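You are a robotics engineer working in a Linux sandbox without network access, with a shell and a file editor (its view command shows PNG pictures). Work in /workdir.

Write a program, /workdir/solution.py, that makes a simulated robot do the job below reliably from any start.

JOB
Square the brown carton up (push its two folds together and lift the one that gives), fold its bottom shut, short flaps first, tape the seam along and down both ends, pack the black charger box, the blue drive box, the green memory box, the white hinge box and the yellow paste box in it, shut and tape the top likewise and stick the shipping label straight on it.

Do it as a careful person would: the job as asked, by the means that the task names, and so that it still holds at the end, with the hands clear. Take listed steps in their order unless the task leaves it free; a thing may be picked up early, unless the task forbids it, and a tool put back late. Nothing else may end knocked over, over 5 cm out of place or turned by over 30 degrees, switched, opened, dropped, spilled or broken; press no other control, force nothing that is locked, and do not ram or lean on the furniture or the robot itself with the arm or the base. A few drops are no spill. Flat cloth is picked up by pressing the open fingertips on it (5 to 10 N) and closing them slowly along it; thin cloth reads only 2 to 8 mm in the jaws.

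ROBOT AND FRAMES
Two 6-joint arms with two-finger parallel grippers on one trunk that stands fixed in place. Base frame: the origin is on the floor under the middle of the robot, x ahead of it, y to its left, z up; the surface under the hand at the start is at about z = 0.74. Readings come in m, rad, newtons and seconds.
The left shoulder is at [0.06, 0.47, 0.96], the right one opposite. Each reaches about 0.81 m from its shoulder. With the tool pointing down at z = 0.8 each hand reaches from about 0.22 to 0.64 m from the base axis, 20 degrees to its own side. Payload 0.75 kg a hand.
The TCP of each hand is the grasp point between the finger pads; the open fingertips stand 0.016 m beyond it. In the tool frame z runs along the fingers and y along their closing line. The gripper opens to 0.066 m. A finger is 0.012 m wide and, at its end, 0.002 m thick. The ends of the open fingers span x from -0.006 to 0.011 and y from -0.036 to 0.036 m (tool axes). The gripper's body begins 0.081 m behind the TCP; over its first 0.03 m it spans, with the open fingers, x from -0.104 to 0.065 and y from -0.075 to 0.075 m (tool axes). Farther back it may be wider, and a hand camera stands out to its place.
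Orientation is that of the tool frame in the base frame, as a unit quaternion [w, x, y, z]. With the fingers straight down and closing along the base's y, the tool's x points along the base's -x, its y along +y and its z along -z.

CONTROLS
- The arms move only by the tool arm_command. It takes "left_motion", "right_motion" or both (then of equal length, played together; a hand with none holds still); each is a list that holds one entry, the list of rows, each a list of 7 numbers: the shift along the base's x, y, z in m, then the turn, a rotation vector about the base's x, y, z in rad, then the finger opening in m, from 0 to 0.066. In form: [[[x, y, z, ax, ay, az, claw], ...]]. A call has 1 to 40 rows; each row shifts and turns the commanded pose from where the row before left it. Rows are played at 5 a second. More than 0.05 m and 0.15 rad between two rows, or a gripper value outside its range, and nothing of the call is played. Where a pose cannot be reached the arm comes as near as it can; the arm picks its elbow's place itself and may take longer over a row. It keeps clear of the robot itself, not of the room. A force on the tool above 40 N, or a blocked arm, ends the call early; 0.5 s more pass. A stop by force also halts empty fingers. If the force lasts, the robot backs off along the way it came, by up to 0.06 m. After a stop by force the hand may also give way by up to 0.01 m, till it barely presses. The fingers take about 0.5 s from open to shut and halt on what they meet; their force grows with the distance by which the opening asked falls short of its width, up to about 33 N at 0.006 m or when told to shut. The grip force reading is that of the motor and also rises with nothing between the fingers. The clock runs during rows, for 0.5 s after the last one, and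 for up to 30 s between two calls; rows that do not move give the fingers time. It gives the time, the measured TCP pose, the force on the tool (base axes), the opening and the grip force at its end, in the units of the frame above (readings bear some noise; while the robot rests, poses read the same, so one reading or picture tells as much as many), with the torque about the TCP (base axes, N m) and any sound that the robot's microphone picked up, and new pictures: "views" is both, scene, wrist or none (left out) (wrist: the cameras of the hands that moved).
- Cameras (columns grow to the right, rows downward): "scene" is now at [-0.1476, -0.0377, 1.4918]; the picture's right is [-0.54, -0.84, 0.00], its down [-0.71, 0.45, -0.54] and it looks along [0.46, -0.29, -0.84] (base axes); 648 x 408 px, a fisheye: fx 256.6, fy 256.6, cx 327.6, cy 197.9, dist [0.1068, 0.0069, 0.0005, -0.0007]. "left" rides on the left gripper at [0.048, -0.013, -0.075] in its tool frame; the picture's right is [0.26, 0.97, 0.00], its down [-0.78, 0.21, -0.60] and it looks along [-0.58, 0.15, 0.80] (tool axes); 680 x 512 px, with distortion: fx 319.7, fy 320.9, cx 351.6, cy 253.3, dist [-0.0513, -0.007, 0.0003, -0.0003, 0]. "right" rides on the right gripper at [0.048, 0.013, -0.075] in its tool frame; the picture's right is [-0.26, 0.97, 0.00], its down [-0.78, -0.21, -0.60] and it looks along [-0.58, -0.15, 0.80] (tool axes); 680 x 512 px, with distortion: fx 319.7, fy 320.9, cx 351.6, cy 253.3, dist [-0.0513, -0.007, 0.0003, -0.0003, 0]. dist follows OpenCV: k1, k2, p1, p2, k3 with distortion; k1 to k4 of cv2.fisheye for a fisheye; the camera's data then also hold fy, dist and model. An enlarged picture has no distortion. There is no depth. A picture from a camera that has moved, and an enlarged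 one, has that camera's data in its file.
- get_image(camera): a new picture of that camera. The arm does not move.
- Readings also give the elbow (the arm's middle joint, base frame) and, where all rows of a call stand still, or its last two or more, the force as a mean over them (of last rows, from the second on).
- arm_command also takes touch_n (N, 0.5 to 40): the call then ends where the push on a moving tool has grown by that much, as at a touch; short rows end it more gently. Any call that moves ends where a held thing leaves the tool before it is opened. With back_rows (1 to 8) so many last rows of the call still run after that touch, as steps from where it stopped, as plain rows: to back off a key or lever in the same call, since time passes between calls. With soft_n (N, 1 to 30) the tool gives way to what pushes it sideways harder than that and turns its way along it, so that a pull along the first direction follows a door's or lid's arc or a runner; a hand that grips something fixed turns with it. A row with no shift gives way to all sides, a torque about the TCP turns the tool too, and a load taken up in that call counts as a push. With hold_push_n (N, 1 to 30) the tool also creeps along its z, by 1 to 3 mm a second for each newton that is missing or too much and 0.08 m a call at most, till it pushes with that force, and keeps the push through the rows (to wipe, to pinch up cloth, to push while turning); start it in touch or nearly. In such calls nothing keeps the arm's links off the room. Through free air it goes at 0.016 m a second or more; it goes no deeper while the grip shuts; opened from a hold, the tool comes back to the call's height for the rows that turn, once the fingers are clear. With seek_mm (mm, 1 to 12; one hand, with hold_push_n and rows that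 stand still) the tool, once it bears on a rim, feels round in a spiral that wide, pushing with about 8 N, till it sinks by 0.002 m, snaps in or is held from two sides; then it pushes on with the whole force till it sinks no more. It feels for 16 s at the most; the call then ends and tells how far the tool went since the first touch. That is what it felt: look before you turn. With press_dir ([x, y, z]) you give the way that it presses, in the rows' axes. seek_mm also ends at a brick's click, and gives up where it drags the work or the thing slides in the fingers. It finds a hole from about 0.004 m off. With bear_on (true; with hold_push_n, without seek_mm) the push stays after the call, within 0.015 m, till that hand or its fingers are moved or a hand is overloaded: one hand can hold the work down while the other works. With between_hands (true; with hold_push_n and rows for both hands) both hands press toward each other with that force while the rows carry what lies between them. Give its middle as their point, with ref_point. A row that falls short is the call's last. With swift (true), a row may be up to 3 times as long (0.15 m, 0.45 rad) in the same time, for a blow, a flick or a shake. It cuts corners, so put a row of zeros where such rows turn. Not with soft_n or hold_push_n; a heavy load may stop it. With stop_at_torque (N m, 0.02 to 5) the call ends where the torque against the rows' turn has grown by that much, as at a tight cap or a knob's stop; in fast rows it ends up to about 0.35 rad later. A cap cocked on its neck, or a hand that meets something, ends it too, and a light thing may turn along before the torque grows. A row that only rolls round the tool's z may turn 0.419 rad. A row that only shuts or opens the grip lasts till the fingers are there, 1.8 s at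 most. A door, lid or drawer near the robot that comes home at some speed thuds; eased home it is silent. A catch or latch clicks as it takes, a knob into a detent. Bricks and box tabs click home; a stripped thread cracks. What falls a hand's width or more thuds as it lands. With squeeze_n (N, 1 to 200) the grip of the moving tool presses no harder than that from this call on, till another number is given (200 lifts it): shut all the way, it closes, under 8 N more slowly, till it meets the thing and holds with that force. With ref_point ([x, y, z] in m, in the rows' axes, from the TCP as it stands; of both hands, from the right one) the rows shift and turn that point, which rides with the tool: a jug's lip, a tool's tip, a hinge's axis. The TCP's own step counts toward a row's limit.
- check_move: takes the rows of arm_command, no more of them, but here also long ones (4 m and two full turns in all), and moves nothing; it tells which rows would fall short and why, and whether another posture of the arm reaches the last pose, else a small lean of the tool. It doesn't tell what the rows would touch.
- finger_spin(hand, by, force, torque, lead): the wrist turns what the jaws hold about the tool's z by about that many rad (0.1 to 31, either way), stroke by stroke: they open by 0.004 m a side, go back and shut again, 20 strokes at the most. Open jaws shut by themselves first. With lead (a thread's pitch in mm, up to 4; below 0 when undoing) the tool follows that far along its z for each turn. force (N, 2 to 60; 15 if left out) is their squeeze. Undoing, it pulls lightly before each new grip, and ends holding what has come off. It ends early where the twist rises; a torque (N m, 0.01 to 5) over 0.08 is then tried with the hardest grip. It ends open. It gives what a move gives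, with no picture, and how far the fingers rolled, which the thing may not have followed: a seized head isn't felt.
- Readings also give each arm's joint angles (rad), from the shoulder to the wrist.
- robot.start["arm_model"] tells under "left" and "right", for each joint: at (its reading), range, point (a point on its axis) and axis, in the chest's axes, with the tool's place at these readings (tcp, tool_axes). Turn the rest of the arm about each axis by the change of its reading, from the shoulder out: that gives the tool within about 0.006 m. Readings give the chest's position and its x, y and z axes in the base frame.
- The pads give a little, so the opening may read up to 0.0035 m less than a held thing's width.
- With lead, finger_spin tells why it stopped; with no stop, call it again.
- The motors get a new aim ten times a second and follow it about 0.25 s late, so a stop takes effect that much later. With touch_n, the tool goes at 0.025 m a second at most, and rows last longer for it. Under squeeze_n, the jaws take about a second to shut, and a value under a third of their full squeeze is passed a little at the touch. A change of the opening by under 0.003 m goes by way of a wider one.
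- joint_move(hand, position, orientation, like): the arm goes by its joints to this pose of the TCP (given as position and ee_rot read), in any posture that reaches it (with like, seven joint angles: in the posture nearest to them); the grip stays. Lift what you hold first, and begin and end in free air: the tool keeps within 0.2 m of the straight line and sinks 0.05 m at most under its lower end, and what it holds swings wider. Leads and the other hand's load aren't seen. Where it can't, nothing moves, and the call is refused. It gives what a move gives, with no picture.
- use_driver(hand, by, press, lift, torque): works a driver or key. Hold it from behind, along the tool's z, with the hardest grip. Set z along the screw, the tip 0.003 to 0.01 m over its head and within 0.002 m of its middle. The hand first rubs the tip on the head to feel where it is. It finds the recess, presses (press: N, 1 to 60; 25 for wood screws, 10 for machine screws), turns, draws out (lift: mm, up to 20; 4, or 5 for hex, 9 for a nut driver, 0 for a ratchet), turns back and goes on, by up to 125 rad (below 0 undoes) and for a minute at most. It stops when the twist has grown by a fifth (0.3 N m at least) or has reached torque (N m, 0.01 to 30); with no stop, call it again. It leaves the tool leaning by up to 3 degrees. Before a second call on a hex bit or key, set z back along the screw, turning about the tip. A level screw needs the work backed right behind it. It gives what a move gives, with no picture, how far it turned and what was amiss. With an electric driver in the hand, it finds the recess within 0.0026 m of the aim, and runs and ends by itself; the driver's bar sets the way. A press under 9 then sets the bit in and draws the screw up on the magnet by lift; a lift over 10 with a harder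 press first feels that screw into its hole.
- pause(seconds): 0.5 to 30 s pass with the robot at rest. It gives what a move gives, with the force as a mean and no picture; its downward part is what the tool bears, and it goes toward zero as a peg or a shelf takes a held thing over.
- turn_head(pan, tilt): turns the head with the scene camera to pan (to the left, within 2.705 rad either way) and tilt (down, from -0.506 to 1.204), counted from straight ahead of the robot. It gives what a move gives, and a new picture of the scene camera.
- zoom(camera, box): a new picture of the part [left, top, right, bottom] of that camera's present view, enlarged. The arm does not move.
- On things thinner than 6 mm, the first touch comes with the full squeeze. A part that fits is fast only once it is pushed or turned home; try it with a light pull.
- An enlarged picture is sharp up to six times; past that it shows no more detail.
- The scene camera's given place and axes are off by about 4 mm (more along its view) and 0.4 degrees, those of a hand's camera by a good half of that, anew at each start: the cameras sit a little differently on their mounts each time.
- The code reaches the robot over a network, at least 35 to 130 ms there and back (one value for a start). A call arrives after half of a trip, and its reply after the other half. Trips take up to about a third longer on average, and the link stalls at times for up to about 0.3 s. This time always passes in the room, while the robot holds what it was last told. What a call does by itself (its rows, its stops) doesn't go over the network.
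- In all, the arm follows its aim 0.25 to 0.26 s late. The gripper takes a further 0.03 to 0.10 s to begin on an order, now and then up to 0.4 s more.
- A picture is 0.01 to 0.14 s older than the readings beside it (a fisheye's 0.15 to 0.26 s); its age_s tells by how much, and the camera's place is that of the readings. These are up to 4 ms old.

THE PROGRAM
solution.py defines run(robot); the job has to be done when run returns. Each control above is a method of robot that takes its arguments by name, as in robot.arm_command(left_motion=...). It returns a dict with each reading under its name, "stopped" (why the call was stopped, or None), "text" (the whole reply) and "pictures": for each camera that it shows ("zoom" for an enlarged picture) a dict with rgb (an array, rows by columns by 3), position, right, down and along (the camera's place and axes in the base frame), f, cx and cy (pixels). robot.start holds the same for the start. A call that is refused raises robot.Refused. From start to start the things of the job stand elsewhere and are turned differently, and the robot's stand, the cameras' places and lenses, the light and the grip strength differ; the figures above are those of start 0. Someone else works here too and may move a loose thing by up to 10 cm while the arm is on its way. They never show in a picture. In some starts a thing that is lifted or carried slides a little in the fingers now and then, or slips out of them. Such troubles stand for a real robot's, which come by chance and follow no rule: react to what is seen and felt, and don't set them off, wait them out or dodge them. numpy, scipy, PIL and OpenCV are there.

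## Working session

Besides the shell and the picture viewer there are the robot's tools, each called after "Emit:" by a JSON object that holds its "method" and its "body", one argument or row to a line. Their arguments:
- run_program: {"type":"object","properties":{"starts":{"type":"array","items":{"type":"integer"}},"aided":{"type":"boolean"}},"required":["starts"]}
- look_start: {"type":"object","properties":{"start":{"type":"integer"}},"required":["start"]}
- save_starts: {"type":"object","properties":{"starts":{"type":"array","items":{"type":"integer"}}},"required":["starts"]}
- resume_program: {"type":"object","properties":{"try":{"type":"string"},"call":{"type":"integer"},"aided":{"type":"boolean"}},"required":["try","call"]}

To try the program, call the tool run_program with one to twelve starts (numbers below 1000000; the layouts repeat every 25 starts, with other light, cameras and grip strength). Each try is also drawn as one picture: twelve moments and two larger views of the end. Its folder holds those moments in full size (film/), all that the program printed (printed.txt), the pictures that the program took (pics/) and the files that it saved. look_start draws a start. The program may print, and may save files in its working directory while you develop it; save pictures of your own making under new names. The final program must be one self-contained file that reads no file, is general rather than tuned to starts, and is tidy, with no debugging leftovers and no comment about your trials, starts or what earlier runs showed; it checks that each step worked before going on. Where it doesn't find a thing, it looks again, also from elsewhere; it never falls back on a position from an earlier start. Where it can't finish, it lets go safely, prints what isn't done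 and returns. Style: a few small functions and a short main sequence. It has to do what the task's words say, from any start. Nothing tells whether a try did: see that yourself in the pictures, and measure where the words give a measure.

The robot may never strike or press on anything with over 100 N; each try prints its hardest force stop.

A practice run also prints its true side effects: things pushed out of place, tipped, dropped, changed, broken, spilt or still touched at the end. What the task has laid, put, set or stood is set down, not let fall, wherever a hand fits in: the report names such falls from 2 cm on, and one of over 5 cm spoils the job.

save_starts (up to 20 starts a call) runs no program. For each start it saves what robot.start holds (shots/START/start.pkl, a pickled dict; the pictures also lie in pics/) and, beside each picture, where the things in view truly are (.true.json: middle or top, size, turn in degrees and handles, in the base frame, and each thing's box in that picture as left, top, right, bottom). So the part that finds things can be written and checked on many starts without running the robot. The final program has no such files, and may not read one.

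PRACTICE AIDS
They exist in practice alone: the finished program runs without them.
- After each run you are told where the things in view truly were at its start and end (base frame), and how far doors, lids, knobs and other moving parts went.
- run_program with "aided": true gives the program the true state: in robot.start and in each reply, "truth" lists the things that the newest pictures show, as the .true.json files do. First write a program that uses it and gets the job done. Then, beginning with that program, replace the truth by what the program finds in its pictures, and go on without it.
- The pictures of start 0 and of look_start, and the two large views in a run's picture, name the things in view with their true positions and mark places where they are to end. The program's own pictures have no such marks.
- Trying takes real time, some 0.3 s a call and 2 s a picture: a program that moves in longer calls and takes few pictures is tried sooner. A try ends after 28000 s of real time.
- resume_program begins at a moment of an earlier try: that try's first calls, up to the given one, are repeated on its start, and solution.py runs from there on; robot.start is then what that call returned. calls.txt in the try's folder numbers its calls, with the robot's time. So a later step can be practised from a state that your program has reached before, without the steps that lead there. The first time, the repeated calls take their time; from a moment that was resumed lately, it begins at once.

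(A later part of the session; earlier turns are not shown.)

```bash
cd /workdir; cat src/20_robot*; cat src/90_main*
```

```text
# ---------------------------------------------------------------- arms and cameras

JOINTS = [0, 1, 3, 4, 5, 6]
UPPER_ARM, FOREARM, HAND = np.array([0.0595, 0, 0.3]), 0.3, 0.2
LINK_MASSES = (0.8, 0.6, 0.9)
# Spread of an arm's errors: joint offsets, sag of shoulder and elbow, its mount, two links' lengths, the camera's seat.
ARM_ERRORS = np.r_[np.array([1, 0.5, 0.5, 3, 3, 3, 0.08, 0.08, 0.25]) * DEG, 0.01, 0.003, 0.003, 0.25 * DEG, 0.25 * DEG,
                   0.0007, 0.0007, [0.0025] * 3, [0.25 * DEG] * 3]
AS_READ = 0 * ARM_ERRORS
HEAD_ERRORS = np.r_[0.003, 0.003, 0.005, [0.35 * DEG] * 3]
# How far a joint gives per N m, and how far friction holds it back, idle and per N m.
GIVE = np.array([14.5, 3.0, 2.7, 11.0, 8.0, 25.0]) / 1000
DRAG = np.array([[4.2, 2.0, 5.8, 1.8, 1.2, 4.5], [0.0, 1.5, 0.6, 0.0, 0.0, 0.0]]) / 1000
# Points on the gripper's rail, its two cameras, its motor and one finger, in the tool frame.
GRIPPER = np.vstack([lattice([-0.033, -0.077, -0.098], [0.028, 0.077, -0.078], (3, 7, 2)),
                     lattice([0.042, -0.024, -0.094], [0.063, 0.024, -0.074], (2, 3, 2)),
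                     [[x, y, z] for y in (-0.027, 0, 0.027) for x, z in
                      ((-0.108, -0.097), (-0.117, -0.119), (-0.075, -0.139), (-0.07, -0.112), (-0.042, -0.132))],
                     lattice([-0.028, -0.03, -0.19], [0.028, 0.03, -0.135], (2, 3, 3))])
FINGER = np.vstack([lattice([-w, 0, z], [w, t, z], (2, 2, 1)) for w, t, z in
                    ((0.006, 0.002, TIP), (0.011, 0.007, 0), (0.017, 0.013, -0.02), (0.027, 0.021, -0.048))])

FINGER_SHADE = np.vstack([FINGER + [0.004, -0.002, 0.001], FINGER * 1.2, block([0, 0.013, -0.062], [0.032, 0.017, 0])])
GRAIN = 0.0015
TABLE_GRID = np.stack(np.meshgrid(np.arange(0.19, 0.95, GRAIN), np.arange(-0.85, 0.75, GRAIN), TABLE, indexing="ij"), -1)[:, :, 0]

Aim = collections.namedtuple("Aim", "pose opening push", defaults=(None, None, None))
Sweep = collections.namedtuple("Sweep", "score points")


class Plan(collections.namedtuple("Plan", "score arm choice run postures opening")):
    """A run of one arm; its score is 1 with ample room and below 0 if it cannot be done."""

    @property
    def points(self):
        return np.vstack(self.arm.outline(self.postures, self.opening))


class Arm:
    """One arm's kinematics, its calibration and what it was last told."""

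    def __init__(self, name, start):
        model = start["arm_model"][name]
        self.name = name
        self.side = 1 if name == "left" else -1
        self.limits = np.array(model["range"])[JOINTS].T
        self.shoulder = np.array(model["point"][1]) + start["chest position"]
        self.errors = AS_READ
        self.read(start)
        self.seat = inverse(self.reading) @ View(start["pictures"][name]).told
        self.carry()
        self.opening, self.push = OPEN, np.zeros(3)
        self.command, self.goal, self.plan, self.trend = self.reading, self.pose, self.joints, np.zeros(6)

    def read(self, reply):
        w, x, y, z = reply[self.name + "_ee_rot"]
        self.reading = pose(reply[self.name + "_position"], Rotation.from_quat([x, y, z, w]).as_matrix())
        self.joints = self.solve(self.reading, np.array(reply[self.name + "_joint angles"])[JOINTS])[0]
        self.width = reply[self.name + "_width"]
        self.force = np.array(reply[self.name + "_force"])

    def carry(self, points=np.zeros((0, 3)), up=0 * Z, weight=0.0, middle=0 * Z, contact=TIP * Z):
        """Note what the hand holds, in the tool frame: its outline, its upper side, its weight and where it bears on the work."""
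        self.carried, self.up, self.load, self.contact = points, up, (weight, middle), contact

    @property
    def holds(self):
        """Whether the fingers are held apart by a load."""
        return len(self.carried) > 0 and self.width > self.opening + 0.003

    def build(self, errors):
        """The shoulder's frame, the upper arm and the forearm's length."""
        return pose(self.shoulder + errors[9:12], turn([*errors[12:14], 0])), UPPER_ARM + errors[14] * Z, FOREARM + errors[15]

    def chain(self, joints, errors=AS_READ):
        """Tool pose, and each joint's point and axis, at these angles."""
        roll = -self.side * Z
        own_axes = np.array([roll, Y, Y, roll, Y, roll])
        turns = turn(own_axes * joints[..., None])
        mount, upper_arm, forearm = self.build(errors)
        rotation, point, points, axes = mount[:3, :3], mount[:3, 3] + 0 * joints[..., :3], [], []
        for k, link in enumerate((0 * Z, upper_arm, forearm * Z, 0 * Z, 0 * Z, HAND * Z)):
            rotation = rotation @ turns[..., k, :, :]
            points.append(point)
            axes.append(rotation @ own_axes[k])
            point = point + rotation @ link
        return pose(point, rotation), np.stack(points, -2), np.stack(axes, -2)

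    def solve(self, target, near, errors=AS_READ):
        """The joint angles for a tool pose that are nearest to the given ones, and how much reach is to spare."""
        mount, upper_arm, forearm = self.build(errors)
        target = inverse(mount) @ target
        wrist = place(target, -HAND * Z)
        reach, swing = np.linalg.norm(wrist, axis=-1), bearing(wrist)
        upper, offset = np.linalg.norm(upper_arm), np.arctan2(upper_arm[0], upper_arm[2])
        bend = np.arccos(np.clip((reach ** 2 - upper ** 2 - forearm ** 2) / (2 * upper * forearm), -1, 1))
        lean = np.arccos(wrist[..., 2] / reach) - np.arctan2(forearm * np.sin(bend), upper + forearm * np.cos(bend))
        rest = turn(-Y * (lean + bend)[..., None]) @ turn(-Z * swing[..., None]) @ target[..., :3, :3]
        joints = np.stack([-self.side * swing, lean - offset, bend + offset, -self.side * bearing(rest[..., 2]),
                           np.arccos(np.clip(rest[..., 2, 2], -1, 1)),
                           -self.side * np.arctan2(rest[..., 2, 1], -rest[..., 2, 0])], -1)
        one, other = wrap(joints - near), wrap(flipped(joints) - near)
        return near + np.where((one ** 2 - other ** 2).sum(-1, keepdims=True) < 0, one, other), upper + forearm - reach

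    def weight(self, joints):
        """The torque of the arm's own weight on each joint."""
        tool, points, axes = self.chain(joints)
        centres = [points[..., 1:3, :].mean(-2), points[..., 2:4, :].mean(-2), place(tool, -0.11 * Z)]
        return sum(-9.81 * mass * np.cross(axes, centre[..., None, :] - points)[..., 2] * (np.arange(6) <= last)
                   for mass, centre, last in zip(LINK_MASSES, centres, (1, 2, 5)))

    def twist(self, joints, errors):
        """How far each joint truly stands from its reading."""
        sag = (self.weight(joints) - [0, 6, 3, 0, 0, 0]) * [0, errors[6], errors[7], 0, 0, 0]
        return errors[:6] + sag + joints * [0, errors[8], 0, 0, 0, 0]

    def true_pose(self, joints, errors=None):
        errors = self.errors if errors is None else errors
        return self.chain(joints + self.twist(joints, errors), errors)[0]

    @property
    def pose(self):
        return self.true_pose(self.joints)

    def faces(self, point):
        """Whether the hand's camera is near a point and turned to it."""
        local = place(inverse(self.pose @ self.seat), point)
        return np.linalg.norm(local) < min(0.45, local[2] / np.cos(42 * DEG))

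    def camera_pose(self, view, errors):
        return self.true_pose(view.joints, errors) @ view.seat @ pose(errors[16:19], turn(errors[19:]))

    def posture(self, target, near):
        """The joint readings with which the tool truly is at the target, and how much reach is to spare."""
        actual, spare = self.solve(target, near + self.errors[:6], self.errors)
        return actual - self.twist(actual - self.errors[:6], self.errors), spare

    def follow(self, runs, onward):
        """The postures along runs of poses, for each way to begin them, and each one's least margin in rad."""
        first = wrap(self.posture(runs[:, 0], self.plan)[0])
        postures, margin = [first[None] if onward else np.array([first, wrap(flipped(first))])], np.inf
        for targets in runs.swapaxes(0, 1):
            joints, spare = self.posture(targets, postures[-1])
            inside = np.minimum(joints - self.limits[0], self.limits[1] - joints).min(-1)
            steady = 0.8 - np.abs(joints - postures[-1]).max(-1)
            bent = joints[..., 4] * np.sign(postures[0][..., 4]) - 0.1
            margin = np.minimum(margin, np.min([inside, 15 * spare - 0.05 + 0 * inside, steady, bent], axis=0))
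            postures.append(joints)
        return np.stack(postures[1:], -2), margin

    def outline(self, joints, opening):
        """Points along the links, on the gripper's body, and on the fingers and their load."""
        tool, points, _ = self.chain(joints + self.errors[:6], self.errors)
        links = np.concatenate([np.linspace(points[..., 1, :], points[..., 2, :], 6, axis=-2)[..., 2:, :],
                                np.linspace(points[..., 2, :], points[..., 3, :], 9, axis=-2)[..., 1:, :]], -2)
        finger = FINGER + opening / 2 * Y
        ends = place(tool, np.vstack([finger, finger * [1, -1, 1], self.carried]))
        return links.reshape(-1, 3), place(tool, GRIPPER).reshape(-1, 3), ends.reshape(-1, 3)

    def shades(self):
        """Sets of points that span what the fingers, their load, the gripper's body and the links hide."""
        links, body, _ = self.outline(self.joints, self.width)
        fingers = [place(self.pose, (FINGER_SHADE + self.width / 2 * Y) * [1, side, 1]) for side in (1, -1)]
        return fingers + [place(self.pose, np.vstack([self.carried, TIP * Z])), body] + [block(link, 0.035) for link in links]

    def row(self, aim):
        """The next row toward an aim, allowing for calibration, sag, friction and the wanted push."""
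        joints, _ = self.posture(aim.pose, self.plan)
        self.trend = np.clip(self.trend + (joints - self.plan) / 0.002, -1, 1)
        tool, points, axes = self.chain(joints)
        torque = self.weight(joints)
        for force, point in ((-self.load[0] * Z, self.load[1]), (-aim.push, self.contact)):
            torque += (axes * np.cross(place(tool, point) - points, force)).sum(1)
        lead = self.trend * (DRAG[0] + DRAG[1] * np.abs(torque)) - GIVE * torque
        step = gap(self.command, self.chain(joints + lead)[0])
        step /= max(1, np.linalg.norm(step[:3]) / 0.049, np.linalg.norm(step[3:]) / 0.148)
        self.command, self.plan = nudged(self.command, step), joints
        self.goal, self.opening, self.push = aim
        return np.r_[step, np.clip(aim.opening, 0, OPEN)].tolist()


def flipped(joints):
    """The other posture of the wrist that gives the same tool pose."""
    return joints * [1, 1, 1, 1, -1, 1] + [0, 0, 0, np.pi, 0, np.pi]


def as_aim(target):
    return target if isinstance(target, Aim) else Aim(target)


def densified(runs):
    """Runs of poses with so many put between that no step is long."""
    steps = gap(runs[:, :-1], runs[:, 1:])
    lengths = np.maximum(np.linalg.norm(steps[..., :3], axis=-1) / 0.04, np.linalg.norm(steps[..., 3:], axis=-1) / 0.2)
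    between = [nudged(runs[:, k], steps[:, k] * share) for k, length in enumerate(lengths.max(0))
               for share in np.linspace(0, 1, int(length) + 2)[1:]]
    return np.stack([runs[:, 0]] + between, 1)


def thinned(aims, begin):
    """Those of a path's aims that lie about a row apart."""
    kept = []
    for aim, following in zip(aims, aims[1:]):
        step = gap(kept[-1].pose if kept else begin, following.pose)
        if np.linalg.norm(step[:3]) > 0.048 or np.linalg.norm(step[3:]) > 0.144:
            kept.append(aim)
    return kept + aims[-1:]


def displaced(plan, change):
    """The plan with its run moved along with the thing that it works on."""
    return plan._replace(run=[aim._replace(pose=change @ aim.pose) for aim in plan.run])


def sound(plans, enough=0.12):
    return all(plan.score > enough for plan in plans)


def best_option(options, plans_for, patience=150):
    """The option whose worst plan is best, after that plan's score. The longer the search, the less is enough."""
    best, effort = (0, None), 0
    for option in options:
        worst = np.inf
        for plan in plans_for(option):
            worst, effort = min(worst, plan.score), effort + isinstance(plan, Plan)
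            if worst <= best[0]:
                break
        best = max(best, (worst, option), key=lambda entry: entry[0])
        if best[0] > 0.3 * (1 - effort / patience):
            break
    return best


class Rig:
    """The robot, moved and read in true coordinates, and the solids that it knows of."""

    def __init__(self, robot):
        self.robot = robot
        self.left, self.right = (Arm(name, robot.start) for name in HANDS)
        self.arms = (self.left, self.right)
        self.head_errors = np.zeros(6)
        self.balance = collections.defaultdict(float)
        self.heard = ""
        self.world = {"table": Solid(pose([0.6, 0, TABLE - 0.05]), [0.5, 1.5, 0.05]),
                      "trunk": Solid(pose([-0.1, 0, 0.6]), [0.275, 0.65, 0.24]),
                      "mast": Solid(pose([-0.25, 0, 1.2]), [0.12, 0.12, 0.5])}

    def other(self, arm):
        return self.right if arm is self.left else self.left

    def call(self, control, **arguments):
        try:
            reply = getattr(self.robot, control)(**arguments)
        except self.robot.Refused as refusal:
            raise Failed(f"the robot refused a call ({refusal})") from None
        self.heard += "".join(line for line in reply["text"].splitlines() if line.startswith("heard"))
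        if "left_position" in reply:
            for arm in self.arms:
                arm.read(reply)
        return reply

    def move(self, paths, speed=0.2, spin=0.6, rest=1, gently=False, **options):
        """Play {arm: [pose or Aim, ...]} together; gently, each stage ends at a creep."""
        tracks = {arm: [Aim(arm.goal, arm.opening, arm.push)] for arm in paths}
        for stage in zip(*paths.values()):
            begins = [track[-1] for track in tracks.values()]
            ends = [Aim(*(old if new is None else new for old, new in zip(begin, as_aim(end)))) for begin, end in zip(begins, stage)]
            gaps = [gap(begin.pose, end.pose) for begin, end in zip(begins, ends)]
            seconds = max(max(np.linalg.norm(g[:3]) / speed, np.linalg.norm(g[3:]) / spin,
                              np.linalg.norm(end.push - begin.push) / 15) for g, begin, end in zip(gaps, begins, ends))
            count = max(1, int(np.ceil(5 * seconds - 0.05)))
            shares = np.arange(1, count + 1) / count
            if gently:
                creep = 1 - np.array([0.01, 0.006, 0.0035, 0.0015, 0]) / max(0.012, *(np.linalg.norm(g[:3]) for g in gaps))
                shares = np.r_[shares[shares < creep[0]], creep]
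            for track, begin, end, g in zip(tracks.values(), begins, ends, gaps):
                track += [Aim(nudged(begin.pose, g * s), *(a + (b - a) * s for a, b in zip(begin[1:], end[1:]))) for s in shares]
        tracks = {arm: track[1:] + track[-1:] * rest for arm, track in tracks.items()}
        total = len(next(iter(tracks.values())))
        for part in np.array_split(np.arange(total), -(-total // 40)):
            motions = {arm.name + "_motion": [[arm.row(track[k]) for k in part]] for arm, track in tracks.items()}
            self.check(self.call("arm_command", **motions, **options), paths)

    def check(self, reply, arms):
        """Go on only if a move ran to its end."""
        reason = reply["stopped"] or "out of reach" * ("out of reach" in reply["text"])
        if reason:
            for arm in arms:
                self.sync(arm)
            raise (Slipped if "left the tool" in reason else Failed)(f"a move was cut short ({reason})")

    def hop(self, arm, joints):
        """Send the arm to a posture by its joints; the robot's commanded pose is then the one kept here."""
        arm.command, arm.plan, arm.trend = arm.chain(joints)[0], joints, np.zeros(6)
        arm.row(Aim(arm.true_pose(joints), arm.opening, np.zeros(3)))
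        x, y, z, w = Rotation.from_matrix(arm.command[:3, :3]).as_quat()
        return self.call("joint_move", hand=arm.name, position=arm.command[:3, 3].tolist(), orientation=[w, x, y, z],
                         like=np.insert(joints, 2, 0).tolist())

    def sync(self, arm):
        """Tell the arm to stay where it is."""
        self.hop(arm, arm.joints)

    def grip(self, arm, opening, **options):
        self.move({arm: [Aim(opening=opening)]}, rest=3, **options)

    @contextlib.contextmanager
    def supposing(self, changes):
        """Plan for a while as if these solids were in the world; None takes one out."""
        kept = self.world
        self.world = {name: solid for name, solid in {**kept, **changes}.items() if solid}
        try:
            yield
        finally:
            self.world = kept

    def room(self, points, ignore=()):
        """How far each point is from the nearest solid."""
        return np.min([solid.distance(points) for name, solid in self.world.items() if name not in ignore], axis=0)

    def sweep(self, points):
        """How much room the carton has where it takes up these points."""
        points = np.reshape(points, (-1, 3))
        return Sweep(self.room(points, ("table", "carton")).min() / 0.03, points)

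    def clearance(self, arm, postures, opening, touch=(), beside=None):
        """How far the arm keeps from the other arm and from all solids, but for those that its fingers may touch."""
        other = self.other(arm)
        links, body, ends = arm.outline(postures, opening)
        theirs = other.outline(*((beside.postures, beside.opening) if beside else (other.plan, other.opening)))
        gaps = [self.room(links).min() - 0.04, self.room(body).min(), self.room(ends, touch).min()]
        for points, radius in ((theirs[0], 0.045), (np.vstack(theirs[1:]), 0.008)):
            tree = spatial.cKDTree(points)
            gaps += [tree.query(mine, distance_upper_bound=0.14)[0].min() - radius - own
                     for mine, own in ((links, 0.04), (np.vstack([body, ends]), 0))]
        return min(gaps)

    def plan(self, arm, make, opening, touch=(), beside=None, onward=False, **choices):
        """Of the runs that make gives for all choices, each listed best first, the one with the most to spare."""
        ranks = list(itertools.product(*(range(len(values)) for values in choices.values())))
        picks = [{name: values[k] for (name, values), k in zip(choices.items(), rank)} for rank in ranks]
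        runs = [[as_aim(target) for target in make(**pick)] for pick in picks]
        poses = np.array([[arm.goal] * onward + [aim.pose for aim in run if aim.pose is not None] for run in runs])
        postures, margins = arm.follow(densified(poses), onward)
        cost = 0.05 * np.array([sum(rank) for rank in ranks]) + 0.04 * np.abs(postures[:, :, 0] - arm.plan).max(-1)
        merit = lambda spare, cost: np.where(spare < 0, spare - cost / 100, np.minimum(spare, 1) / (1 + cost))
        hopes, best = merit(margins / 0.25, cost), Plan(-np.inf, *[None] * 5)
        for wrist, k in zip(*np.unravel_index(np.argsort(-hopes, axis=None), hopes.shape)):
            if hopes[wrist, k] <= best.score or hopes[wrist, k] < 0 and best.arm:
                break
            spare = min(margins[wrist, k] / 0.25, self.clearance(arm, postures[wrist, k], opening, touch, beside) / 0.025)
            if merit(spare, cost[wrist, k]) > best.score:
                best = Plan(float(merit(spare, cost[wrist, k])), arm, picks[k], runs[k], postures[wrist, k], opening)
        note("plan", make.__qualname__, arm.name, best.score, best.choice)
        return best

    def find_way(self, arm, goal, opening):
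        """Postures that lead to the goal clear of everything, by way of one or two others if need be, and overturn no load."""
        chance, best = np.random.default_rng(0), (-np.inf, None)
        clear = lambda postures: self.clearance(arm, np.array(postures), max(opening, arm.opening))
        upright = lambda postures: (arm.true_pose(np.array(postures))[:, 2, :3] @ arm.up).min()
        wanted, lowest = min(0.025, clear([arm.plan, goal]) - 0.003), min(0.65, upright([arm.plan, goal])) - 0.15
        for trial in range(400):
            shares = np.sort(chance.random(0 if trial == 0 else 1 + trial % 2))
            spread = min(1, 0.15 + trial / 100) * np.array([0.5, 0.4, 0.4, 0.6, 0.5, 0.5])
            stops = [np.clip(arm.plan + (goal - arm.plan) * share + spread * (chance.normal(size=6) - [0, 1, 0, 0, 0, 0]),
                             arm.limits[0] + 0.1, arm.limits[1] - 0.1) for share in shares]
            if stops and (upright(stops) < lowest or clear(stops) < 0.03):
                continue
            way = np.vstack([np.linspace(a, b, 2 + int(np.abs(b - a).max() / 0.08))[1:]
                             for a, b in zip([arm.plan] + stops, stops + [goal])])
            best = max(best, (clear(way) - 0.05 * max(0, lowest - upright(way)), way), key=lambda entry: entry[0])
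            if best[0] >= wanted:
                break
        note("way", arm.name, trial, best[0], wanted)
        if best[0] < wanted - 0.015:
            raise Failed(f"the {arm.name} arm finds no clear way")
        return best[1]

    def travel(self, arm, goal, opening):
        """Bring the arm through free air to a posture; rows of poses cannot take it through a straight wrist."""
        way = self.find_way(arm, goal, opening)
        straight = np.abs(way[:, 4]) < 0.2
        straight[1:] |= straight[:-1]
        straight[0] = False
        for part in np.split(np.arange(len(way)), np.flatnonzero(np.diff(straight)) + 1):
            if straight[part[0]]:
                for joints in way[part[::-6][::-1]]:
                    self.check(self.hop(arm, joints), [arm])
            else:
                aims = [Aim(target, opening) for target in arm.true_pose(way[part])]
                self.move({arm: thinned(aims, arm.goal)}, speed=0.24, spin=0.72, rest=2)

    def enter(self, *plans):
        """Bring the arms to where their plans begin."""
        for plan in plans:
            if plan.score < 0:
                raise Failed(f"the {plan.arm.name} arm cannot get at its work")
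        for plan in plans:
            opening = plan.arm.opening if len(plan.arm.carried) else plan.opening
            if np.abs(plan.postures[0] - plan.arm.plan).max() > 0.002 or opening != plan.arm.opening:
                self.travel(plan.arm, plan.postures[0], opening)

    def play(self, plans, part, **options):
        """Play a slice of the plans' runs together."""
        self.move({plan.arm: plan.run[part] for plan in plans}, **options)

    def look(self, arm):
        """A picture of a hand's camera, at its true pose."""
        view = View(self.call("get_image", camera=arm.name)["pictures"][arm.name])
        view.arm, view.joints, view.seat = arm, arm.joints, inverse(arm.reading) @ view.told
        view.pose, view.balance = arm.camera_pose(view, arm.errors), self.balance[arm.name]
        view.blind = arm.shades()[:3] + [points for points in self.other(arm).shades() if view.shows(points, -300).all()]
        return view

    def turn_head(self, pan, tilt):
        self.overview = View(self.call("turn_head", pan=pan, tilt=tilt)["pictures"]["scene"])
        return self.overview

    def survey(self, points):
        """An enlarged picture of the head's camera that holds these points, at its true pose."""
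        pixels = self.overview.pixels(points).reshape(-1, 2)
        middle, half = (pixels.max(0) + pixels.min(0)) / 2, np.ptp(pixels, axis=0).max() / 2
        size = np.array(self.overview.rgb.shape[1::-1])
        box = np.r_[np.maximum(middle - half, 0), np.minimum(middle + half, size)]
        view = View(self.call("zoom", camera="scene", box=[int(v) for v in box])["pictures"]["zoom"])
        view.arm = None
        view.pose, view.balance = view.told @ pose(self.head_errors[:3], turn(self.head_errors[3:])), self.balance["head"]
        view.blind = [block([0.14, 0, 0.82], [0.034, 0.61, 0.016])] + self.left.shades() + self.right.shades()
        return view

    def panorama(self):
        """The whole table as the head would see it if it looked straight down."""
        tiles = [self.survey(block([x, y, TABLE], [0.19, 0.21, 0])) for x in (0.76, 0.4) for y in (-0.65, 0.55, -0.25, 0.15)]
        eye, focal = tiles[0].eye, (tiles[0].eye[2] - TABLE) / GRAIN
        view = View(dict(rgb=np.zeros(TABLE_GRID.shape, np.uint8), f=focal, position=eye, right=Y, down=X, along=-Z,
                         **dict(zip(("cy", "cx"), (eye - TABLE_GRID[0, 0]) / GRAIN))))
        for tile in tiles:
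            shown = tile.shows(TABLE_GRID)
            view.rgb[shown] = tile.sample(TABLE_GRID)[shown]
        view.arm, view.balance, view.blind = None, tile.balance, tile.blind
        return view


# ---------------------------------------------------------------- the job

def work_spots():
    """Where the right arm can take the tape gun along the seam: the carton lies about on a circle round its shoulder."""
    return spots_near(level(0.4, -0.22, TABLE, 33 * DEG), (0.08, 0.12, 12 * DEG), (9, 9, 3))


def turn_bottom_up(rig, carton):
    move_carton(rig, carton, 1, work_spots(), plan_closing)


def lay_down(rig, carton):
    move_carton(rig, carton, 2, spots_near(level(0.4, -0.22, TABLE, 10 * DEG), (0.08, 0.12, 20 * DEG), (9, 9, 5)), plan_tumble)


def stand_up(rig, carton):
    spots = spots_near(level(0.4, -0.26, TABLE, 0), (0.1, 0.14, 0), (11, 13, 1))
    move_carton(rig, carton, 3, sorted(spots, key=lambda spot: reach(rig.right, spot[:3, 3])), plan_packing)


def slide_to_work(rig, carton):
    move_carton(rig, carton, 3, work_spots(), plan_closing)


def back_off(rig):
    """Stop pressing and lift the hands; draw the empty ones back and park them."""
    busy = [arm for arm in rig.arms if np.abs(arm.joints - PARKED).max() > 0.2]
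    for arm in busy:
        rig.sync(arm)
    for arm in busy:
        if len(arm.carried):
            rig.move({arm: [shifted(arm.goal, 0.1 * Z)]}, speed=0.08)
        else:
            rig.grip(arm, min(OPEN, max(arm.width, arm.opening) + 0.012))
            rig.move({arm: [shifted(arm.goal @ pose(-0.03 * Z), 0.03 * Z)]}, speed=0.08)
    park(rig, *(arm for arm in busy if not len(arm.carried)))


def persist(rig, step, *arguments, tries=4):
    """Do a step, and after trouble back off and try it again."""
    for left in reversed(range(tries)):
        try:
            return step(rig, *arguments)
        except Failed as trouble:
            note("TROUBLE", trouble)
            if not left:
                raise
            with contextlib.suppress(Failed):
                back_off(rig)


def steps():
    """The job's steps in order: what each does, and how."""
    def shutting(side):
        return [(f"fold the {side} short flaps", fold_short_flaps), (f"fold the {side} long flaps", fold_long_flaps),
                (f"tape the {side}", tape_seam)]

    packing = [(what, functools.partial(step, name=name)) for name in BOXES for what, step in
               [(f"pack the {name}", pack_box), (f"push the {name} to its end", push_to_end)][:1 + (name in ENDS)]]
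    return [("square the carton up", square_up), ("turn it bottom up", turn_bottom_up), *shutting("bottom"),
            ("lay it down", lay_down), ("stand it up", stand_up), *packing, ("slide it out", slide_to_work),
            *shutting("top"), ("stick the label on", stick_label), ("rub the label on", rub_label)]


def let_go(rig):
    """Lower what the hands still hold on to what lies under it, open them and park them."""
    for arm in rig.arms:
        with contextlib.suppress(Failed):
            for _ in range(4 * bool(len(arm.carried))):
                rig.move({arm: [shifted(arm.goal, -rig.room(place(arm.goal, arm.carried)).min() * Z)]}, speed=0.05)
        arm.carry()
    with contextlib.suppress(Failed):
        back_off(rig)


def run(robot):
    rig, to_do = Rig(robot), steps()
    try:
        persist(rig, calibrate)
        persist(rig, scan)
        while to_do:
            persist(rig, lambda rig: to_do[0][1](rig, rig.world["carton"]))
            to_do.pop(0)
        print("The carton is packed, taped and labelled.")
    except Exception as trouble:
        let_go(rig)
        print(f"Stopped, as {trouble}. Not done: {', '.join(what for what, _ in to_do)}.")
```

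```bash
cd /workdir; cat src/40_things* src/50_finding* src/35_seeing*
```

```text
# ---------------------------------------------------------------- the things of the job

CARD, FLAP, AJAR = 0.0035, 0.091, 0.058
LENGTH, BREADTH, DEPTH = 0.24, 0.18, 0.101
BODY = np.array([BREADTH / 2 + CARD, LENGTH / 2 + CARD, DEPTH / 2])
FLAT = 88
BOXES = {"blue drive box": (0.105, 0.052, 0.022), "green memory box": (0.095, 0.042, 0.019),
         "black charger box": (0.1, 0.055, 0.036), "white hinge box": (0.085, 0.05, 0.028),
         "yellow paste box": (0.11, 0.032, 0.022)}
# The label's half size, the feeder's with the label's free end, and where on the feeder the label lies.
LABEL, FEEDER, LABEL_SEAT = np.array([0.06, 0.0455, 0.0003]), np.array([0.071, 0.06, 0.0375]), np.array([-0.011, 0, 0.0375])
# The tape gun as it lies on its side, x from handle to roller: the middles and sizes of its parts.
ROLLER, ROLLER_RADIUS = np.array([0.141, -0.0495, 0.027]), 0.0128
ROLL, ROLL_RADIUS = np.array([0.039, 0.009, 0.027]), 0.054
HANDLE, HANDLE_HALF = np.array([-0.088, -0.016, 0.027]), np.array([0.065, 0.01, 0.016])
GUN_WEIGHT = 4.5
GUN_OUTLINE = np.vstack([ring(middle + side * 0.027 * Z, radius, count) for side in (-1, 1) for middle, radius, count in
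                         ((ROLL, ROLL_RADIUS, 12), (ROLLER, ROLLER_RADIUS, 6))]
                        + [lattice(HANDLE - HANDLE_HALF, HANDLE + HANDLE_HALF, (5, 2, 2))])


def new_box(name):
    half = np.array(BOXES[name]) / 2
    return Solid(pose((TABLE + half[2]) * Z), half, Look([(Solid(pose(), half), name.split()[0])], 0.01))


def new_feeder():
    parts = [(Solid(pose(LABEL_SEAT), LABEL), "white"), (Solid(pose([0.016, 0, -0.001]), [0.054, 0.059, 0.036]), "black")]
    return Solid(pose((TABLE + FEEDER[2]) * Z), FEEDER, Look(parts, 0.014))


@dataclasses.dataclass
class Carton:
    """The carton: the frame under its middle (y along it, to the left), how often it has been tumbled, how high its upper
    flaps stand, by how many degrees its end walls lean to the right while it lies, and whether its inside counts as room."""

    frame: np.ndarray
    tumbles: int = 0
    flaps: float = FLAP
    lean: float = 0.0
    short_flaps_in: bool = False
    hollow: bool = False

    def but(self, **changes):
        return dataclasses.replace(self, **changes)

    @property
    def middle(self):
        """The level frame at its middle; the first tumble brings the bottom up, the third the top."""
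        return shifted(self.frame, (BODY[0], BODY[2] + FLAP, BODY[0], BODY[2] + CARD)[self.tumbles] * Z)

    @property
    def body(self):
        """The frame at its middle, with z toward its bottom."""
        return self.middle @ pose(0 * Z, turn((self.tumbles - 1) * np.pi / 2 * Y))

    @property
    def lid(self):
        """The level frame between the hinges of the upper long flaps."""
        return shifted(self.middle, BODY[2] * Z)

    @property
    def ends(self):
        """How far the bottom flaps and the top flaps stand out."""
        return ((FLAP, FLAP), (self.flaps, FLAP), (CARD, FLAP), (CARD, self.flaps))[self.tumbles]

    @property
    def sway(self):
        """How far the leaning end walls take the upper wall from its place, in the body's frame."""
        return BREADTH * (heading(-self.lean * DEG) - X)

    @property
    def solid(self):
        bottom, top = self.ends
        return Solid(self.body @ pose((self.sway + (bottom - top) * Z) / 2), BODY + (self.sway * [1, -1, 1] + (bottom + top) * Z) / 2)

    @property
    def corners(self):
        return self.solid.corners

    @property
    def hinges(self):
        """The middles of the four folds between its walls, in the body's frame."""
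        return np.array([[-BREADTH / 2, side * LENGTH / 2, 0] + upper * (BREADTH * X + self.sway)
                         for upper, side in ((0, 1), (0, -1), (1, -1), (1, 1))])

    @property
    def skin(self):
        """Points all over its walls and standing flaps, in the body's frame."""
        rim = np.linspace(self.hinges, np.roll(self.hinges, -1, 0), 8).reshape(-1, 1, 3)
        return (rim + np.linspace(-BODY[2] - self.ends[1], BODY[2] + self.ends[0], 8)[:, None] * Z).reshape(-1, 3)

    def wall(self, number):
        """A wall in the carton's frame, with its x outward; the odd ones are the end walls."""
        begin, end = self.hinges[[number, (number + 1) % 4]]
        frame = inverse(self.frame) @ self.body @ level(*(begin + end) / 2, bearing(end - begin) - np.pi / 2)
        return Solid(frame @ pose(CARD / 2 * X), [CARD / 2, np.linalg.norm(end - begin) / 2 + CARD / 2, DEPTH / 2 - number % 2 * CARD])

    def flap(self, number, way, fold):
        """A wall's bottom flap (way 1) or top flap (way -1), folded by an angle."""
        wall = self.wall(number)
        hinge = wall.frame @ pose([-CARD / 2, 0, way * wall.half[2]], turn(-way * fold * Y))
        return Solid(hinge @ pose([CARD / 2, 0, way * FLAP / 2]), [CARD / 2, wall.half[1] - 0.006, FLAP / 2])

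    @property
    def look(self):
        """Walls and flaps; flaps that stand ajar only hide."""
        parts = [(self.wall(number), "brown") for number in range(4)]
        for number, (way, out) in itertools.product(range(4), zip((1, -1), self.ends)):
            out = CARD if number % 2 and self.short_flaps_in and way == 2 - self.tumbles else out
            parts.append((self.flap(number, way, np.arccos((out - CARD) / (FLAP - CARD))), None if CARD < out < FLAP else "brown"))
        return Look(parts, 0.022)

    def distance(self, points):
        if self.hollow:
            local = place(inverse(self.lid), points)
            sideways = (np.abs(local[..., :2]) - BODY[:2] + CARD).max(-1)
            return np.hypot(sideways, np.maximum(local[..., 2] - FLAP + 0.025, 0))
        return self.solid.distance(points)


class Gun:
    """The tape gun where it lies."""

    look = Look([(Disc(ROLL + 0.024 * Z, 0.0355), "red"), (Disc(ROLL + 0.024 * Z, ROLL_RADIUS), "orange"),
                 (Disc(ROLLER + 0.027 * Z, 0.0122), "black"), (Solid(pose(HANDLE), HANDLE_HALF - 0.001), "red")], 0.013)
    frame, home, returned = pose(TABLE * Z), pose(), True

    @property
    def at_home(self):
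        astray = gap(self.home, self.frame)
        return np.linalg.norm(astray[:3]) < 0.025 and abs(astray[5]) < 22 * DEG

    @property
    def corners(self):
        return place(self.frame, GUN_OUTLINE)

    def distance(self, points):
        local = place(inverse(self.frame), points)
        rounds = [np.maximum(np.linalg.norm((local - middle)[..., :2], axis=-1) - radius, local[..., 2] - 0.06)
                  for middle, radius in ((ROLL, ROLL_RADIUS), (ROLLER - [0.015, -0.008, 0], 0.03))]
        return np.min(rounds + [Solid(pose(HANDLE), HANDLE_HALF).distance(local)], axis=0)


class Clutter:
    """Whatever else stands on the table, from a map of its heights on every sixth point of the table's grid."""

    def __init__(self, heights):
        self.cell = 6 * GRAIN
        free = heights[..., None] <= np.arange(50) * self.cell
        self.room = (ndimage.distance_transform_edt(free) - 0.5).astype(np.float32) * self.cell

    def distance(self, points):
        cells = np.moveaxis((points - TABLE_GRID[0, 0]) / self.cell, -1, 0)
        return ndimage.map_coordinates(self.room, cells, order=1, mode="nearest")


# ---------------------------------------------------------------- finding things

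def spots_round(middle, reach):
    """Points on a fine grid in a level disc."""
    spots = lattice(middle - [reach, reach, 0], middle + [reach, reach, 0], [int(reach / 0.0035)] * 2 + [1])
    return spots[np.linalg.norm(spots - middle, axis=1) < reach]


def sure(seen):
    return seen.share > 0.3 and seen.score > 0.04


def bare_table(view):
    """Where the panorama shows wood or card, shiny patches included, and where it shows something else."""
    brown = tinted(view.tones, *TINTS["brown"]) > 0.5
    smooth = np.linalg.norm(np.gradient(view.tones, axis=(0, 1)), axis=(0, 3)) < 0.04
    patches, count = ndimage.label(smooth)
    wood = brown | smooth & (ndimage.mean(brown, patches, np.arange(count + 1)) > 0.6)[patches]
    other = ndimage.binary_opening(~wood & np.isfinite(view.tones[..., 0]), np.ones((7, 7)))
    other = ndimage.binary_fill_holes(np.pad(other, ((0, 1), (0, 0)), constant_values=True))[:-1]
    return wood & ~other, other


def stands_free(view, box, frame):
    """How much bare table shows round a box."""
    rim = place(frame, lattice(-box.half - [0.012, 0.012, 0], box.half + [0.012, 0.012, 0], (12, 8, 1)))
    bare = tinted(tones_of(view, rim[~Solid(frame, box.half + 0.004).hides(view.eye, rim)]), *TINTS["brown"])
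    return np.nansum(bare) / (np.isfinite(bare).sum() + 1)


def scan_for(rig, view, name, thing, tint, mark, middle, reach, yaw):
    """Find a thing in the panorama, at those spots round a middle that have its colour at a mark."""
    spots, wood = spots_round(np.r_[middle[:2], thing.frame[2, 3]], reach), bare_table(view)[0]
    near = lambda found, size: view.sample(spots[None] + mark, cv2.blur(np.float32(found), (int(size / GRAIN),) * 2))[0]
    likely = (near(tinted(view.tones, *TINTS[tint]) > 0.5, 0.06) > 0.08) & (near(wood, 0.12) > 0.15)
    worth = lambda seen: seen.score * (stands_free(view, thing, seen.frame) ** 2 if name in BOXES else 1)
    best = max(thing.look.search([view], spots[likely], (-yaw, yaw), 10 if name in BOXES else 4) if likely.any() else [], key=worth, default=None)
    note("scan", name, best and best.score, best and best.share)
    thing.frame, rig.world[name] = best.frame if best else shifted(thing.frame, middle * [1, 1, 0]), thing
    return bool(best) and sure(best)


def map_clutter(rig, view):
    """Note the table's edges, the wall on its right, and all on it that is neither bare wood nor a thing of the job.

    What hides the table to its far end is a board that leans back; all else is low."""
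    wood, other, grid = (part[::6, ::6] for part in (*bare_table(view), TABLE_GRID))
    right = np.argmax(wood[:45].mean(0) > 0.25)
    front = np.argmax(wood[:, right:90].mean(1) > 0.15)
    other[:front + 2], other[:, :right + 4] = False, False
    behind = np.logical_and.accumulate(~wood[::-1])[::-1]
    rig.zone = np.array([grid[front, right, :2], [0.75, 0.6]])
    rig.world["clutter"] = Clutter(np.maximum(0.035 * other, 6 * GRAIN * np.tan(62 * DEG) * np.cumsum(behind & other, 0)))
    rig.world["wall"] = Solid(pose([0.5, grid[0, right, 1] - 0.61, 1]), [1, 0.5, 1])


def scan(rig):
    """Find the flat carton, and round it all else that the job needs."""
    view, carton = rig.panorama(), Carton(pose(TABLE * Z), lean=FLAT)
    doubtful = [] if scan_for(rig, view, "carton", carton, "brown", 0 * Z, np.array([0.41, -0.15, 0]), 0.24, 0.7) else ["carton"]
    middle = carton.frame[:3, 3]
    wanted = [("label feeder", new_feeder(), "white", LABEL_SEAT, middle + 0.2 * Y, 0.35, 1.1),
              ("tape gun", Gun(), "red", ROLL + 0.024 * Z, middle - 0.4 * Y, 0.25, 0.9)]
    wanted += [(name, new_box(name), name.split()[0], BOXES[name][2] / 2 * Z, middle, 0.47, np.pi / 2)
               for name in sorted(BOXES, key=lambda name: name.startswith(("black", "white")))]
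    for name, thing, *hints in wanted:
        doubtful += [] if scan_for(rig, view, name, thing, *hints) else [name]
        view.hide(thing.corners)
    map_clutter(rig, view)
    for name in doubtful:
        locate(rig, name)


def screened(rig, view, thing):
    """A picture with those things of the job blanked out that stand nearer to its camera than this one."""
    distance = lambda thing: np.linalg.norm((thing.corners.mean(0) - view.eye)[:2])
    for name in ("carton", "label feeder", "tape gun", *BOXES):
        other = rig.world.get(name, thing)
        if distance(other) < distance(thing) and view.shows(other.corners, -900).all():
            view.hide(other.corners)
    return view


def plan_lookout(rig, arm, point, swings):
    """The hand's camera looks at a point from a way off."""
    def run(swing, tilt, distance):
        toward = heading(bearing(point - arm.shoulder) + swing * DEG)
        axes = slanted(tilt, toward, np.cross(Z, toward))
        return [pose(point - axes @ place(arm.seat, [0, -0.15 * distance, distance]), axes)]

    return rig.plan(arm, run, OPEN, swing=swings, tilt=(-10, 10, -25, 25), distance=(0.26, 0.32, 0.38))


def glance(rig, plan):
    """A picture from where a plan begins; the arm then goes back."""
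    before = plan.arm.plan, plan.arm.opening
    rig.enter(plan)
    view = rig.look(plan.arm)
    rig.travel(plan.arm, *before)
    return view


def outlooks(rig, thing, hands):
    """More and more pictures of a thing: of these hands, of the head and other hands, and then from elsewhere."""
    middle, corners = thing.corners.mean(0), thing.corners
    views = [screened(rig, rig.look(arm), thing) for arm in hands if arm.faces(middle)]
    if views:
        yield views
    views += [screened(rig, rig.look(arm), thing) for arm in rig.arms if arm not in hands and arm.faces(middle)]
    views += [screened(rig, rig.survey(np.vstack([corners, block(middle, [0.14, 0.14, 0])])), thing)]
    yield views
    for swings, arm in itertools.product(((0, 25, -25), (60, 45), (-60, -45)), rig.arms):
        plan = plan_lookout(rig, arm, middle, swings)
        if sound([plan]) and not len(arm.carried) and not arm.push.any():
            views.append(screened(rig, glance(rig, plan), thing))
            yield views


def sight(views, thing, swing):
    """The best sighting of a thing where it was, or else round about and turned by up to a swing."""
    look, yaw = thing.look, bearing(thing.frame[:3, 0])
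    best = look.settle(views, thing.frame)
    if best.share > 0.45:
        return best
    return max(best, *look.search(views, spots_round(thing.frame[:3, 3], 0.13), (yaw - swing, yaw + swing)), key=lambda seen: seen.score)


def locate(rig, name, hands=()):
    """Look for a thing, note where it is, and give the change of its frame."""
    thing = rig.world[name]
    for views in outlooks(rig, thing, hands):
        best = sight(views, thing, np.pi / 2 if name in BOXES else 0.6)
        witness(rig, name, best, views)
        if sure(best) and (best.share > 0.45 or not all(view.arm for view in views)):
            change, thing.frame = best.frame @ inverse(thing.frame), best.frame
            return change
    raise Failed(f"the {name} is not to be seen")


def lose(rig, arm, name, thing, hold):
    """Note that a thing, which the hand had at this pose in the thing's frame, lies on the table under it."""
    held = arm.pose @ inverse(hold)
    thing.frame = level(*held[:2, 3], thing.frame[2, 3], bearing(held[:3, 0]))
    rig.world[name] = thing
    arm.carry()


def approach(rig, name, plans, close=True):
    """Bring the hands to a thing and look at it again, with their own cameras first if close; fit the plans to where it is."""
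    corners = rig.world[name].corners
    rig.enter(*plans)
    change = locate(rig, name, [plan.arm for plan in plans] * close)
    if np.linalg.norm(place(change, corners) - corners, axis=1).max() > 0.015:
        raise Failed(f"the {name} is no longer where it was")
    return [displaced(plan, change) for plan in plans]


def find_carton(rig, expected, former):
    """Note whether the carton is as expected, or else as it was before."""
    views = [screened(rig, rig.survey(np.vstack([expected.corners, former.corners])), expected)]
    seen = expected.look.settle(views, expected.frame)
    rig.world["carton"] = expected
    witness(rig, "carton", seen, views)
    if seen.share < 0.45:
        sightings = [(sight(views, carton, 0.6), carton) for carton in (expected, former)]
        seen, rig.world["carton"] = max(sightings, key=lambda pair: pair[0].share)
    rig.world["carton"].frame = seen.frame
    if not sure(seen):
        locate(rig, "carton")
    return rig.world["carton"] is expected


def find_lean(rig, carton):
    """Note whether the lying carton stands square, leans or is flat, and where it is."""
    views = [screened(rig, rig.survey(np.vstack([carton.but(lean=lean).corners for lean in (-30, FLAT)])), carton)]

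    def leaning(lean):
        shape = carton.but(lean=lean)
        shape.frame = shape.look.fit(views, carton.frame, [0.005, 0.016, 0, 0, 0, 0.05]).frame
        return sight(views, shape, 0.3), lean

    best = leaning(0)
    if best[0].share < 0.45:
        best = max(best, *map(leaning, (20, 40, 60, FLAT)), key=lambda pair: pair[0].score)
    carton.frame, carton.lean = best[0].frame, best[1]
    witness(rig, "carton", best[0], views)


def find_folds(rig, carton, numbers):
    """By how many degrees the upper flaps of these walls are folded."""
    way, views = 2 - carton.tumbles, [rig.survey(carton.but(flaps=FLAP).corners)]
    long_fold = np.arccos((carton.flaps - CARD) / (FLAP - CARD))

    def share(number, fold):
        flap = carton.flap(number, way, fold * DEG)
        others = [carton.wall(k) for k in range(4)] + [carton.flap(k, way, long_fold) for k in (0, 2) if k != number]
        off_hinge = lambda pairs: pairs[way * place(inverse(flap.frame), pairs[:, 0])[:, 2] > -0.025]
        return Look([(flap, "brown")] + [(other, None) for other in others], 0.008, off_hinge).judge(views, carton.frame, 0.003).share

    folds = [max(range(0, 101, 5), key=functools.partial(share, number)) for number in numbers]
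    note("folds", folds, angles(rig))
    return folds


def find_hold(rig):
    """Note how the gun sits in the hand: it can turn between the pads, and hardly shift."""
    arm = rig.right
    gun, pads = arm.pose @ inverse(GUN_HOLD), pose(GUN_HOLD[:3, 3])
    views = [rig.survey(block(place(gun, ROLL), 0.11))]
    views[0].blind = rig.left.shades()
    turns = gun @ pads @ pose(0 * Z, turn(np.outer(np.arange(-35, 9) * DEG, Y))) @ inverse(pads)
    rough = turns[Gun.look.score(views, gun, turns, 0.005).argmax()]
    best = Gun.look.fit(views, rough, [0.0015, 0.001, 0.002, 2.5 * DEG, 2 * DEG, 2.5 * DEG], 0.002, pads)
    witness(rig, "held gun", best, views)
    if sure(best):
        take_hold(arm, inverse(best.frame) @ arm.pose)


# ---------------------------------------------------------------- seeing

# The least and the greatest tones of each colour.
TINTS = {"brown": ((-1.4, -0.14, -0.14), (0.9, 0.14, 0.2)), "red": ((-1.5, 0.35, -0.7), (1, 3, 0)),
         "blue": ((-1.5, -3, -3), (1, -0.3, -0.52)), "green": ((-1.5, -3, -0.12), (1, -0.35, 3)),
         "yellow": ((-1.2, -0.25, 0.3), (1, 0.12, 4)), "orange": ((-1.2, 0.08, 0.04), (0.8, 0.5, 1.5)),
         "white": ((0.0, -0.33, -0.42), (2, -0.08, -0.14)), "black": ((-5, -0.45, -0.55), (-0.08, -0.1, -0.17))}

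Sighting = collections.namedtuple("Sighting", "score share frame")


def tinted(tones, low, high):
    """How surely tones lie between bounds."""
    inside = np.minimum(tones - np.float32(low), np.float32(high) - tones)
    return np.clip(np.minimum(np.minimum(inside[..., 0], inside[..., 1]), inside[..., 2]) / 0.06 + 0.5, 0, 1)


class Look:
    """What a thing shows: the edges of its solids, each with the colour beside it (None: it only hides others)."""

    def __init__(self, parts, step, wanted=lambda pairs: pairs):
        self.solids = [solid for solid, _ in parts]
        edges = [(wanted(solid.edges(step)), TINTS[tint]) for solid, tint in parts if tint]
        self.edges = np.vstack([pairs for pairs, _ in edges])
        self.bounds = np.float32([bounds for pairs, bounds in edges for _ in pairs])
        self.stride = 0.012 / np.linalg.norm(self.edges[:, 0, :2], axis=1).max()

    def evidence(self, view, frame, frames, width):
        """For frames near the given one, how well each edge point in sight lies within a width of such an edge."""
        eye = place(inverse(frame), view.eye)
        seen = ~np.any([solid.hides(eye, self.edges[:, 0]) for solid in self.solids], axis=0)
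        seen = np.flatnonzero(seen)[::1 + len(self.edges) // 200 * (len(frames) > 500)]
        edges, (low, high) = self.edges[seen], self.bounds[seen].swapaxes(0, 1)
        way = np.diff(view.pixels(place(frame, edges)), axis=1)[:, 0] + 1e-9
        reach = np.maximum(1.2, width * view.focal[0] / np.linalg.norm(edges[:, 0] - eye, axis=1))
        across = unit(way)[:, ::-1] * [1, -1] * reach[:, None]
        pixels = view.pixels(place(frames, edges[:, 0]))
        one, other = view.tones_at(pixels + across), view.tones_at(pixels - across)
        contrast = np.linalg.norm(one - other, axis=-1)
        return np.maximum(tinted(one, low, high), tinted(other, low, high)) * contrast / (contrast + 0.12)

    def score(self, views, frame, frames, width):
        """What cannot be seen counts neither for nor against a frame."""
        return sum(np.nansum(self.evidence(view, frame, frames, width) - 0.2, axis=1) for view in views) / len(self.edges)

    def fit(self, views, frame, spread, leash=0.0, pivot=np.eye(4)):
        """The best frame within about a spread of shifts and turns, in its own axes or those of a pivot on it."""
        chance, spread = np.random.default_rng(0), np.array(spread, float)
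        varied = lambda steps: frame @ pivot @ nudged(np.eye(4), steps * spread) @ inverse(pivot)
        middle, cover = np.zeros(6), np.eye(6)
        count = 60 * np.count_nonzero(spread)
        for width in np.geomspace(max(spread[:3].max() / 1.5, 0.0015), 0.0007, 3 + 2 * np.count_nonzero(spread)):
            steps = chance.multivariate_normal(middle, cover, count) * (spread > 0)
            frames = varied(np.vstack([middle, steps]))
            scores = self.score(views, frames[0], frames[1:], width) - leash * (steps ** 2).sum(1)
            best = steps[np.argsort(-scores)[:count // 8]]
            middle, cover = best.mean(0), 0.3 * cover + np.cov(best.T)
        return self.judge(views, varied(middle))

    def judge(self, views, frame, width=0.0015):
        found = np.hstack([self.evidence(view, frame, frame[None], width)[0] for view in views])
        return Sighting(np.nansum(found - 0.2) / len(self.edges), np.nansum(found) / (np.isfinite(found).sum() + 10), frame)

    def search(self, views, spots, yaws, count=4):
        """Sightings of the likeliest few level frames, well apart, of those at these spots and turns."""
        yaws = np.arange(*yaws, self.stride)
        scores = np.array([self.score(views, level(*spots.mean(0), yaw), pose(spots, turn(yaw * Z)), 0.005) for yaw in yaws])
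        for _ in range(count):
            k, best = np.unravel_index(scores.argmax(), scores.shape)
            yield self.settle(views, level(*spots[best], yaws[k]))
            scores[np.ix_(np.abs(yaws - yaws[k]) < 2.5 * self.stride, np.linalg.norm(spots - spots[best], axis=1) < 0.025)] = -1

    def settle(self, views, frame):
        return self.fit(views, frame, [0.005, 0.005, 0, 0, 0, 0.6 * self.stride])


def tones_of(view, points):
    return view.tones_at(view.pixels(points)[None])[0]


def white_balance(rig, views):
    """Learn the tones of the table's wood in each camera."""
    table = lattice([0.25, -0.5, TABLE], [0.65, 0.25, TABLE], (20, 30, 1))
    for name, arm in (("head", None), *zip(HANDS, rig.arms)):
        tones = np.vstack([tones_of(view, table) for view in views if view.arm is arm])
        rig.balance[name] = np.median(tones[tinted(tones, (3.5, 0.08, 0.15), (5.5, 0.35, 0.5)) > 0.5], axis=0)
```

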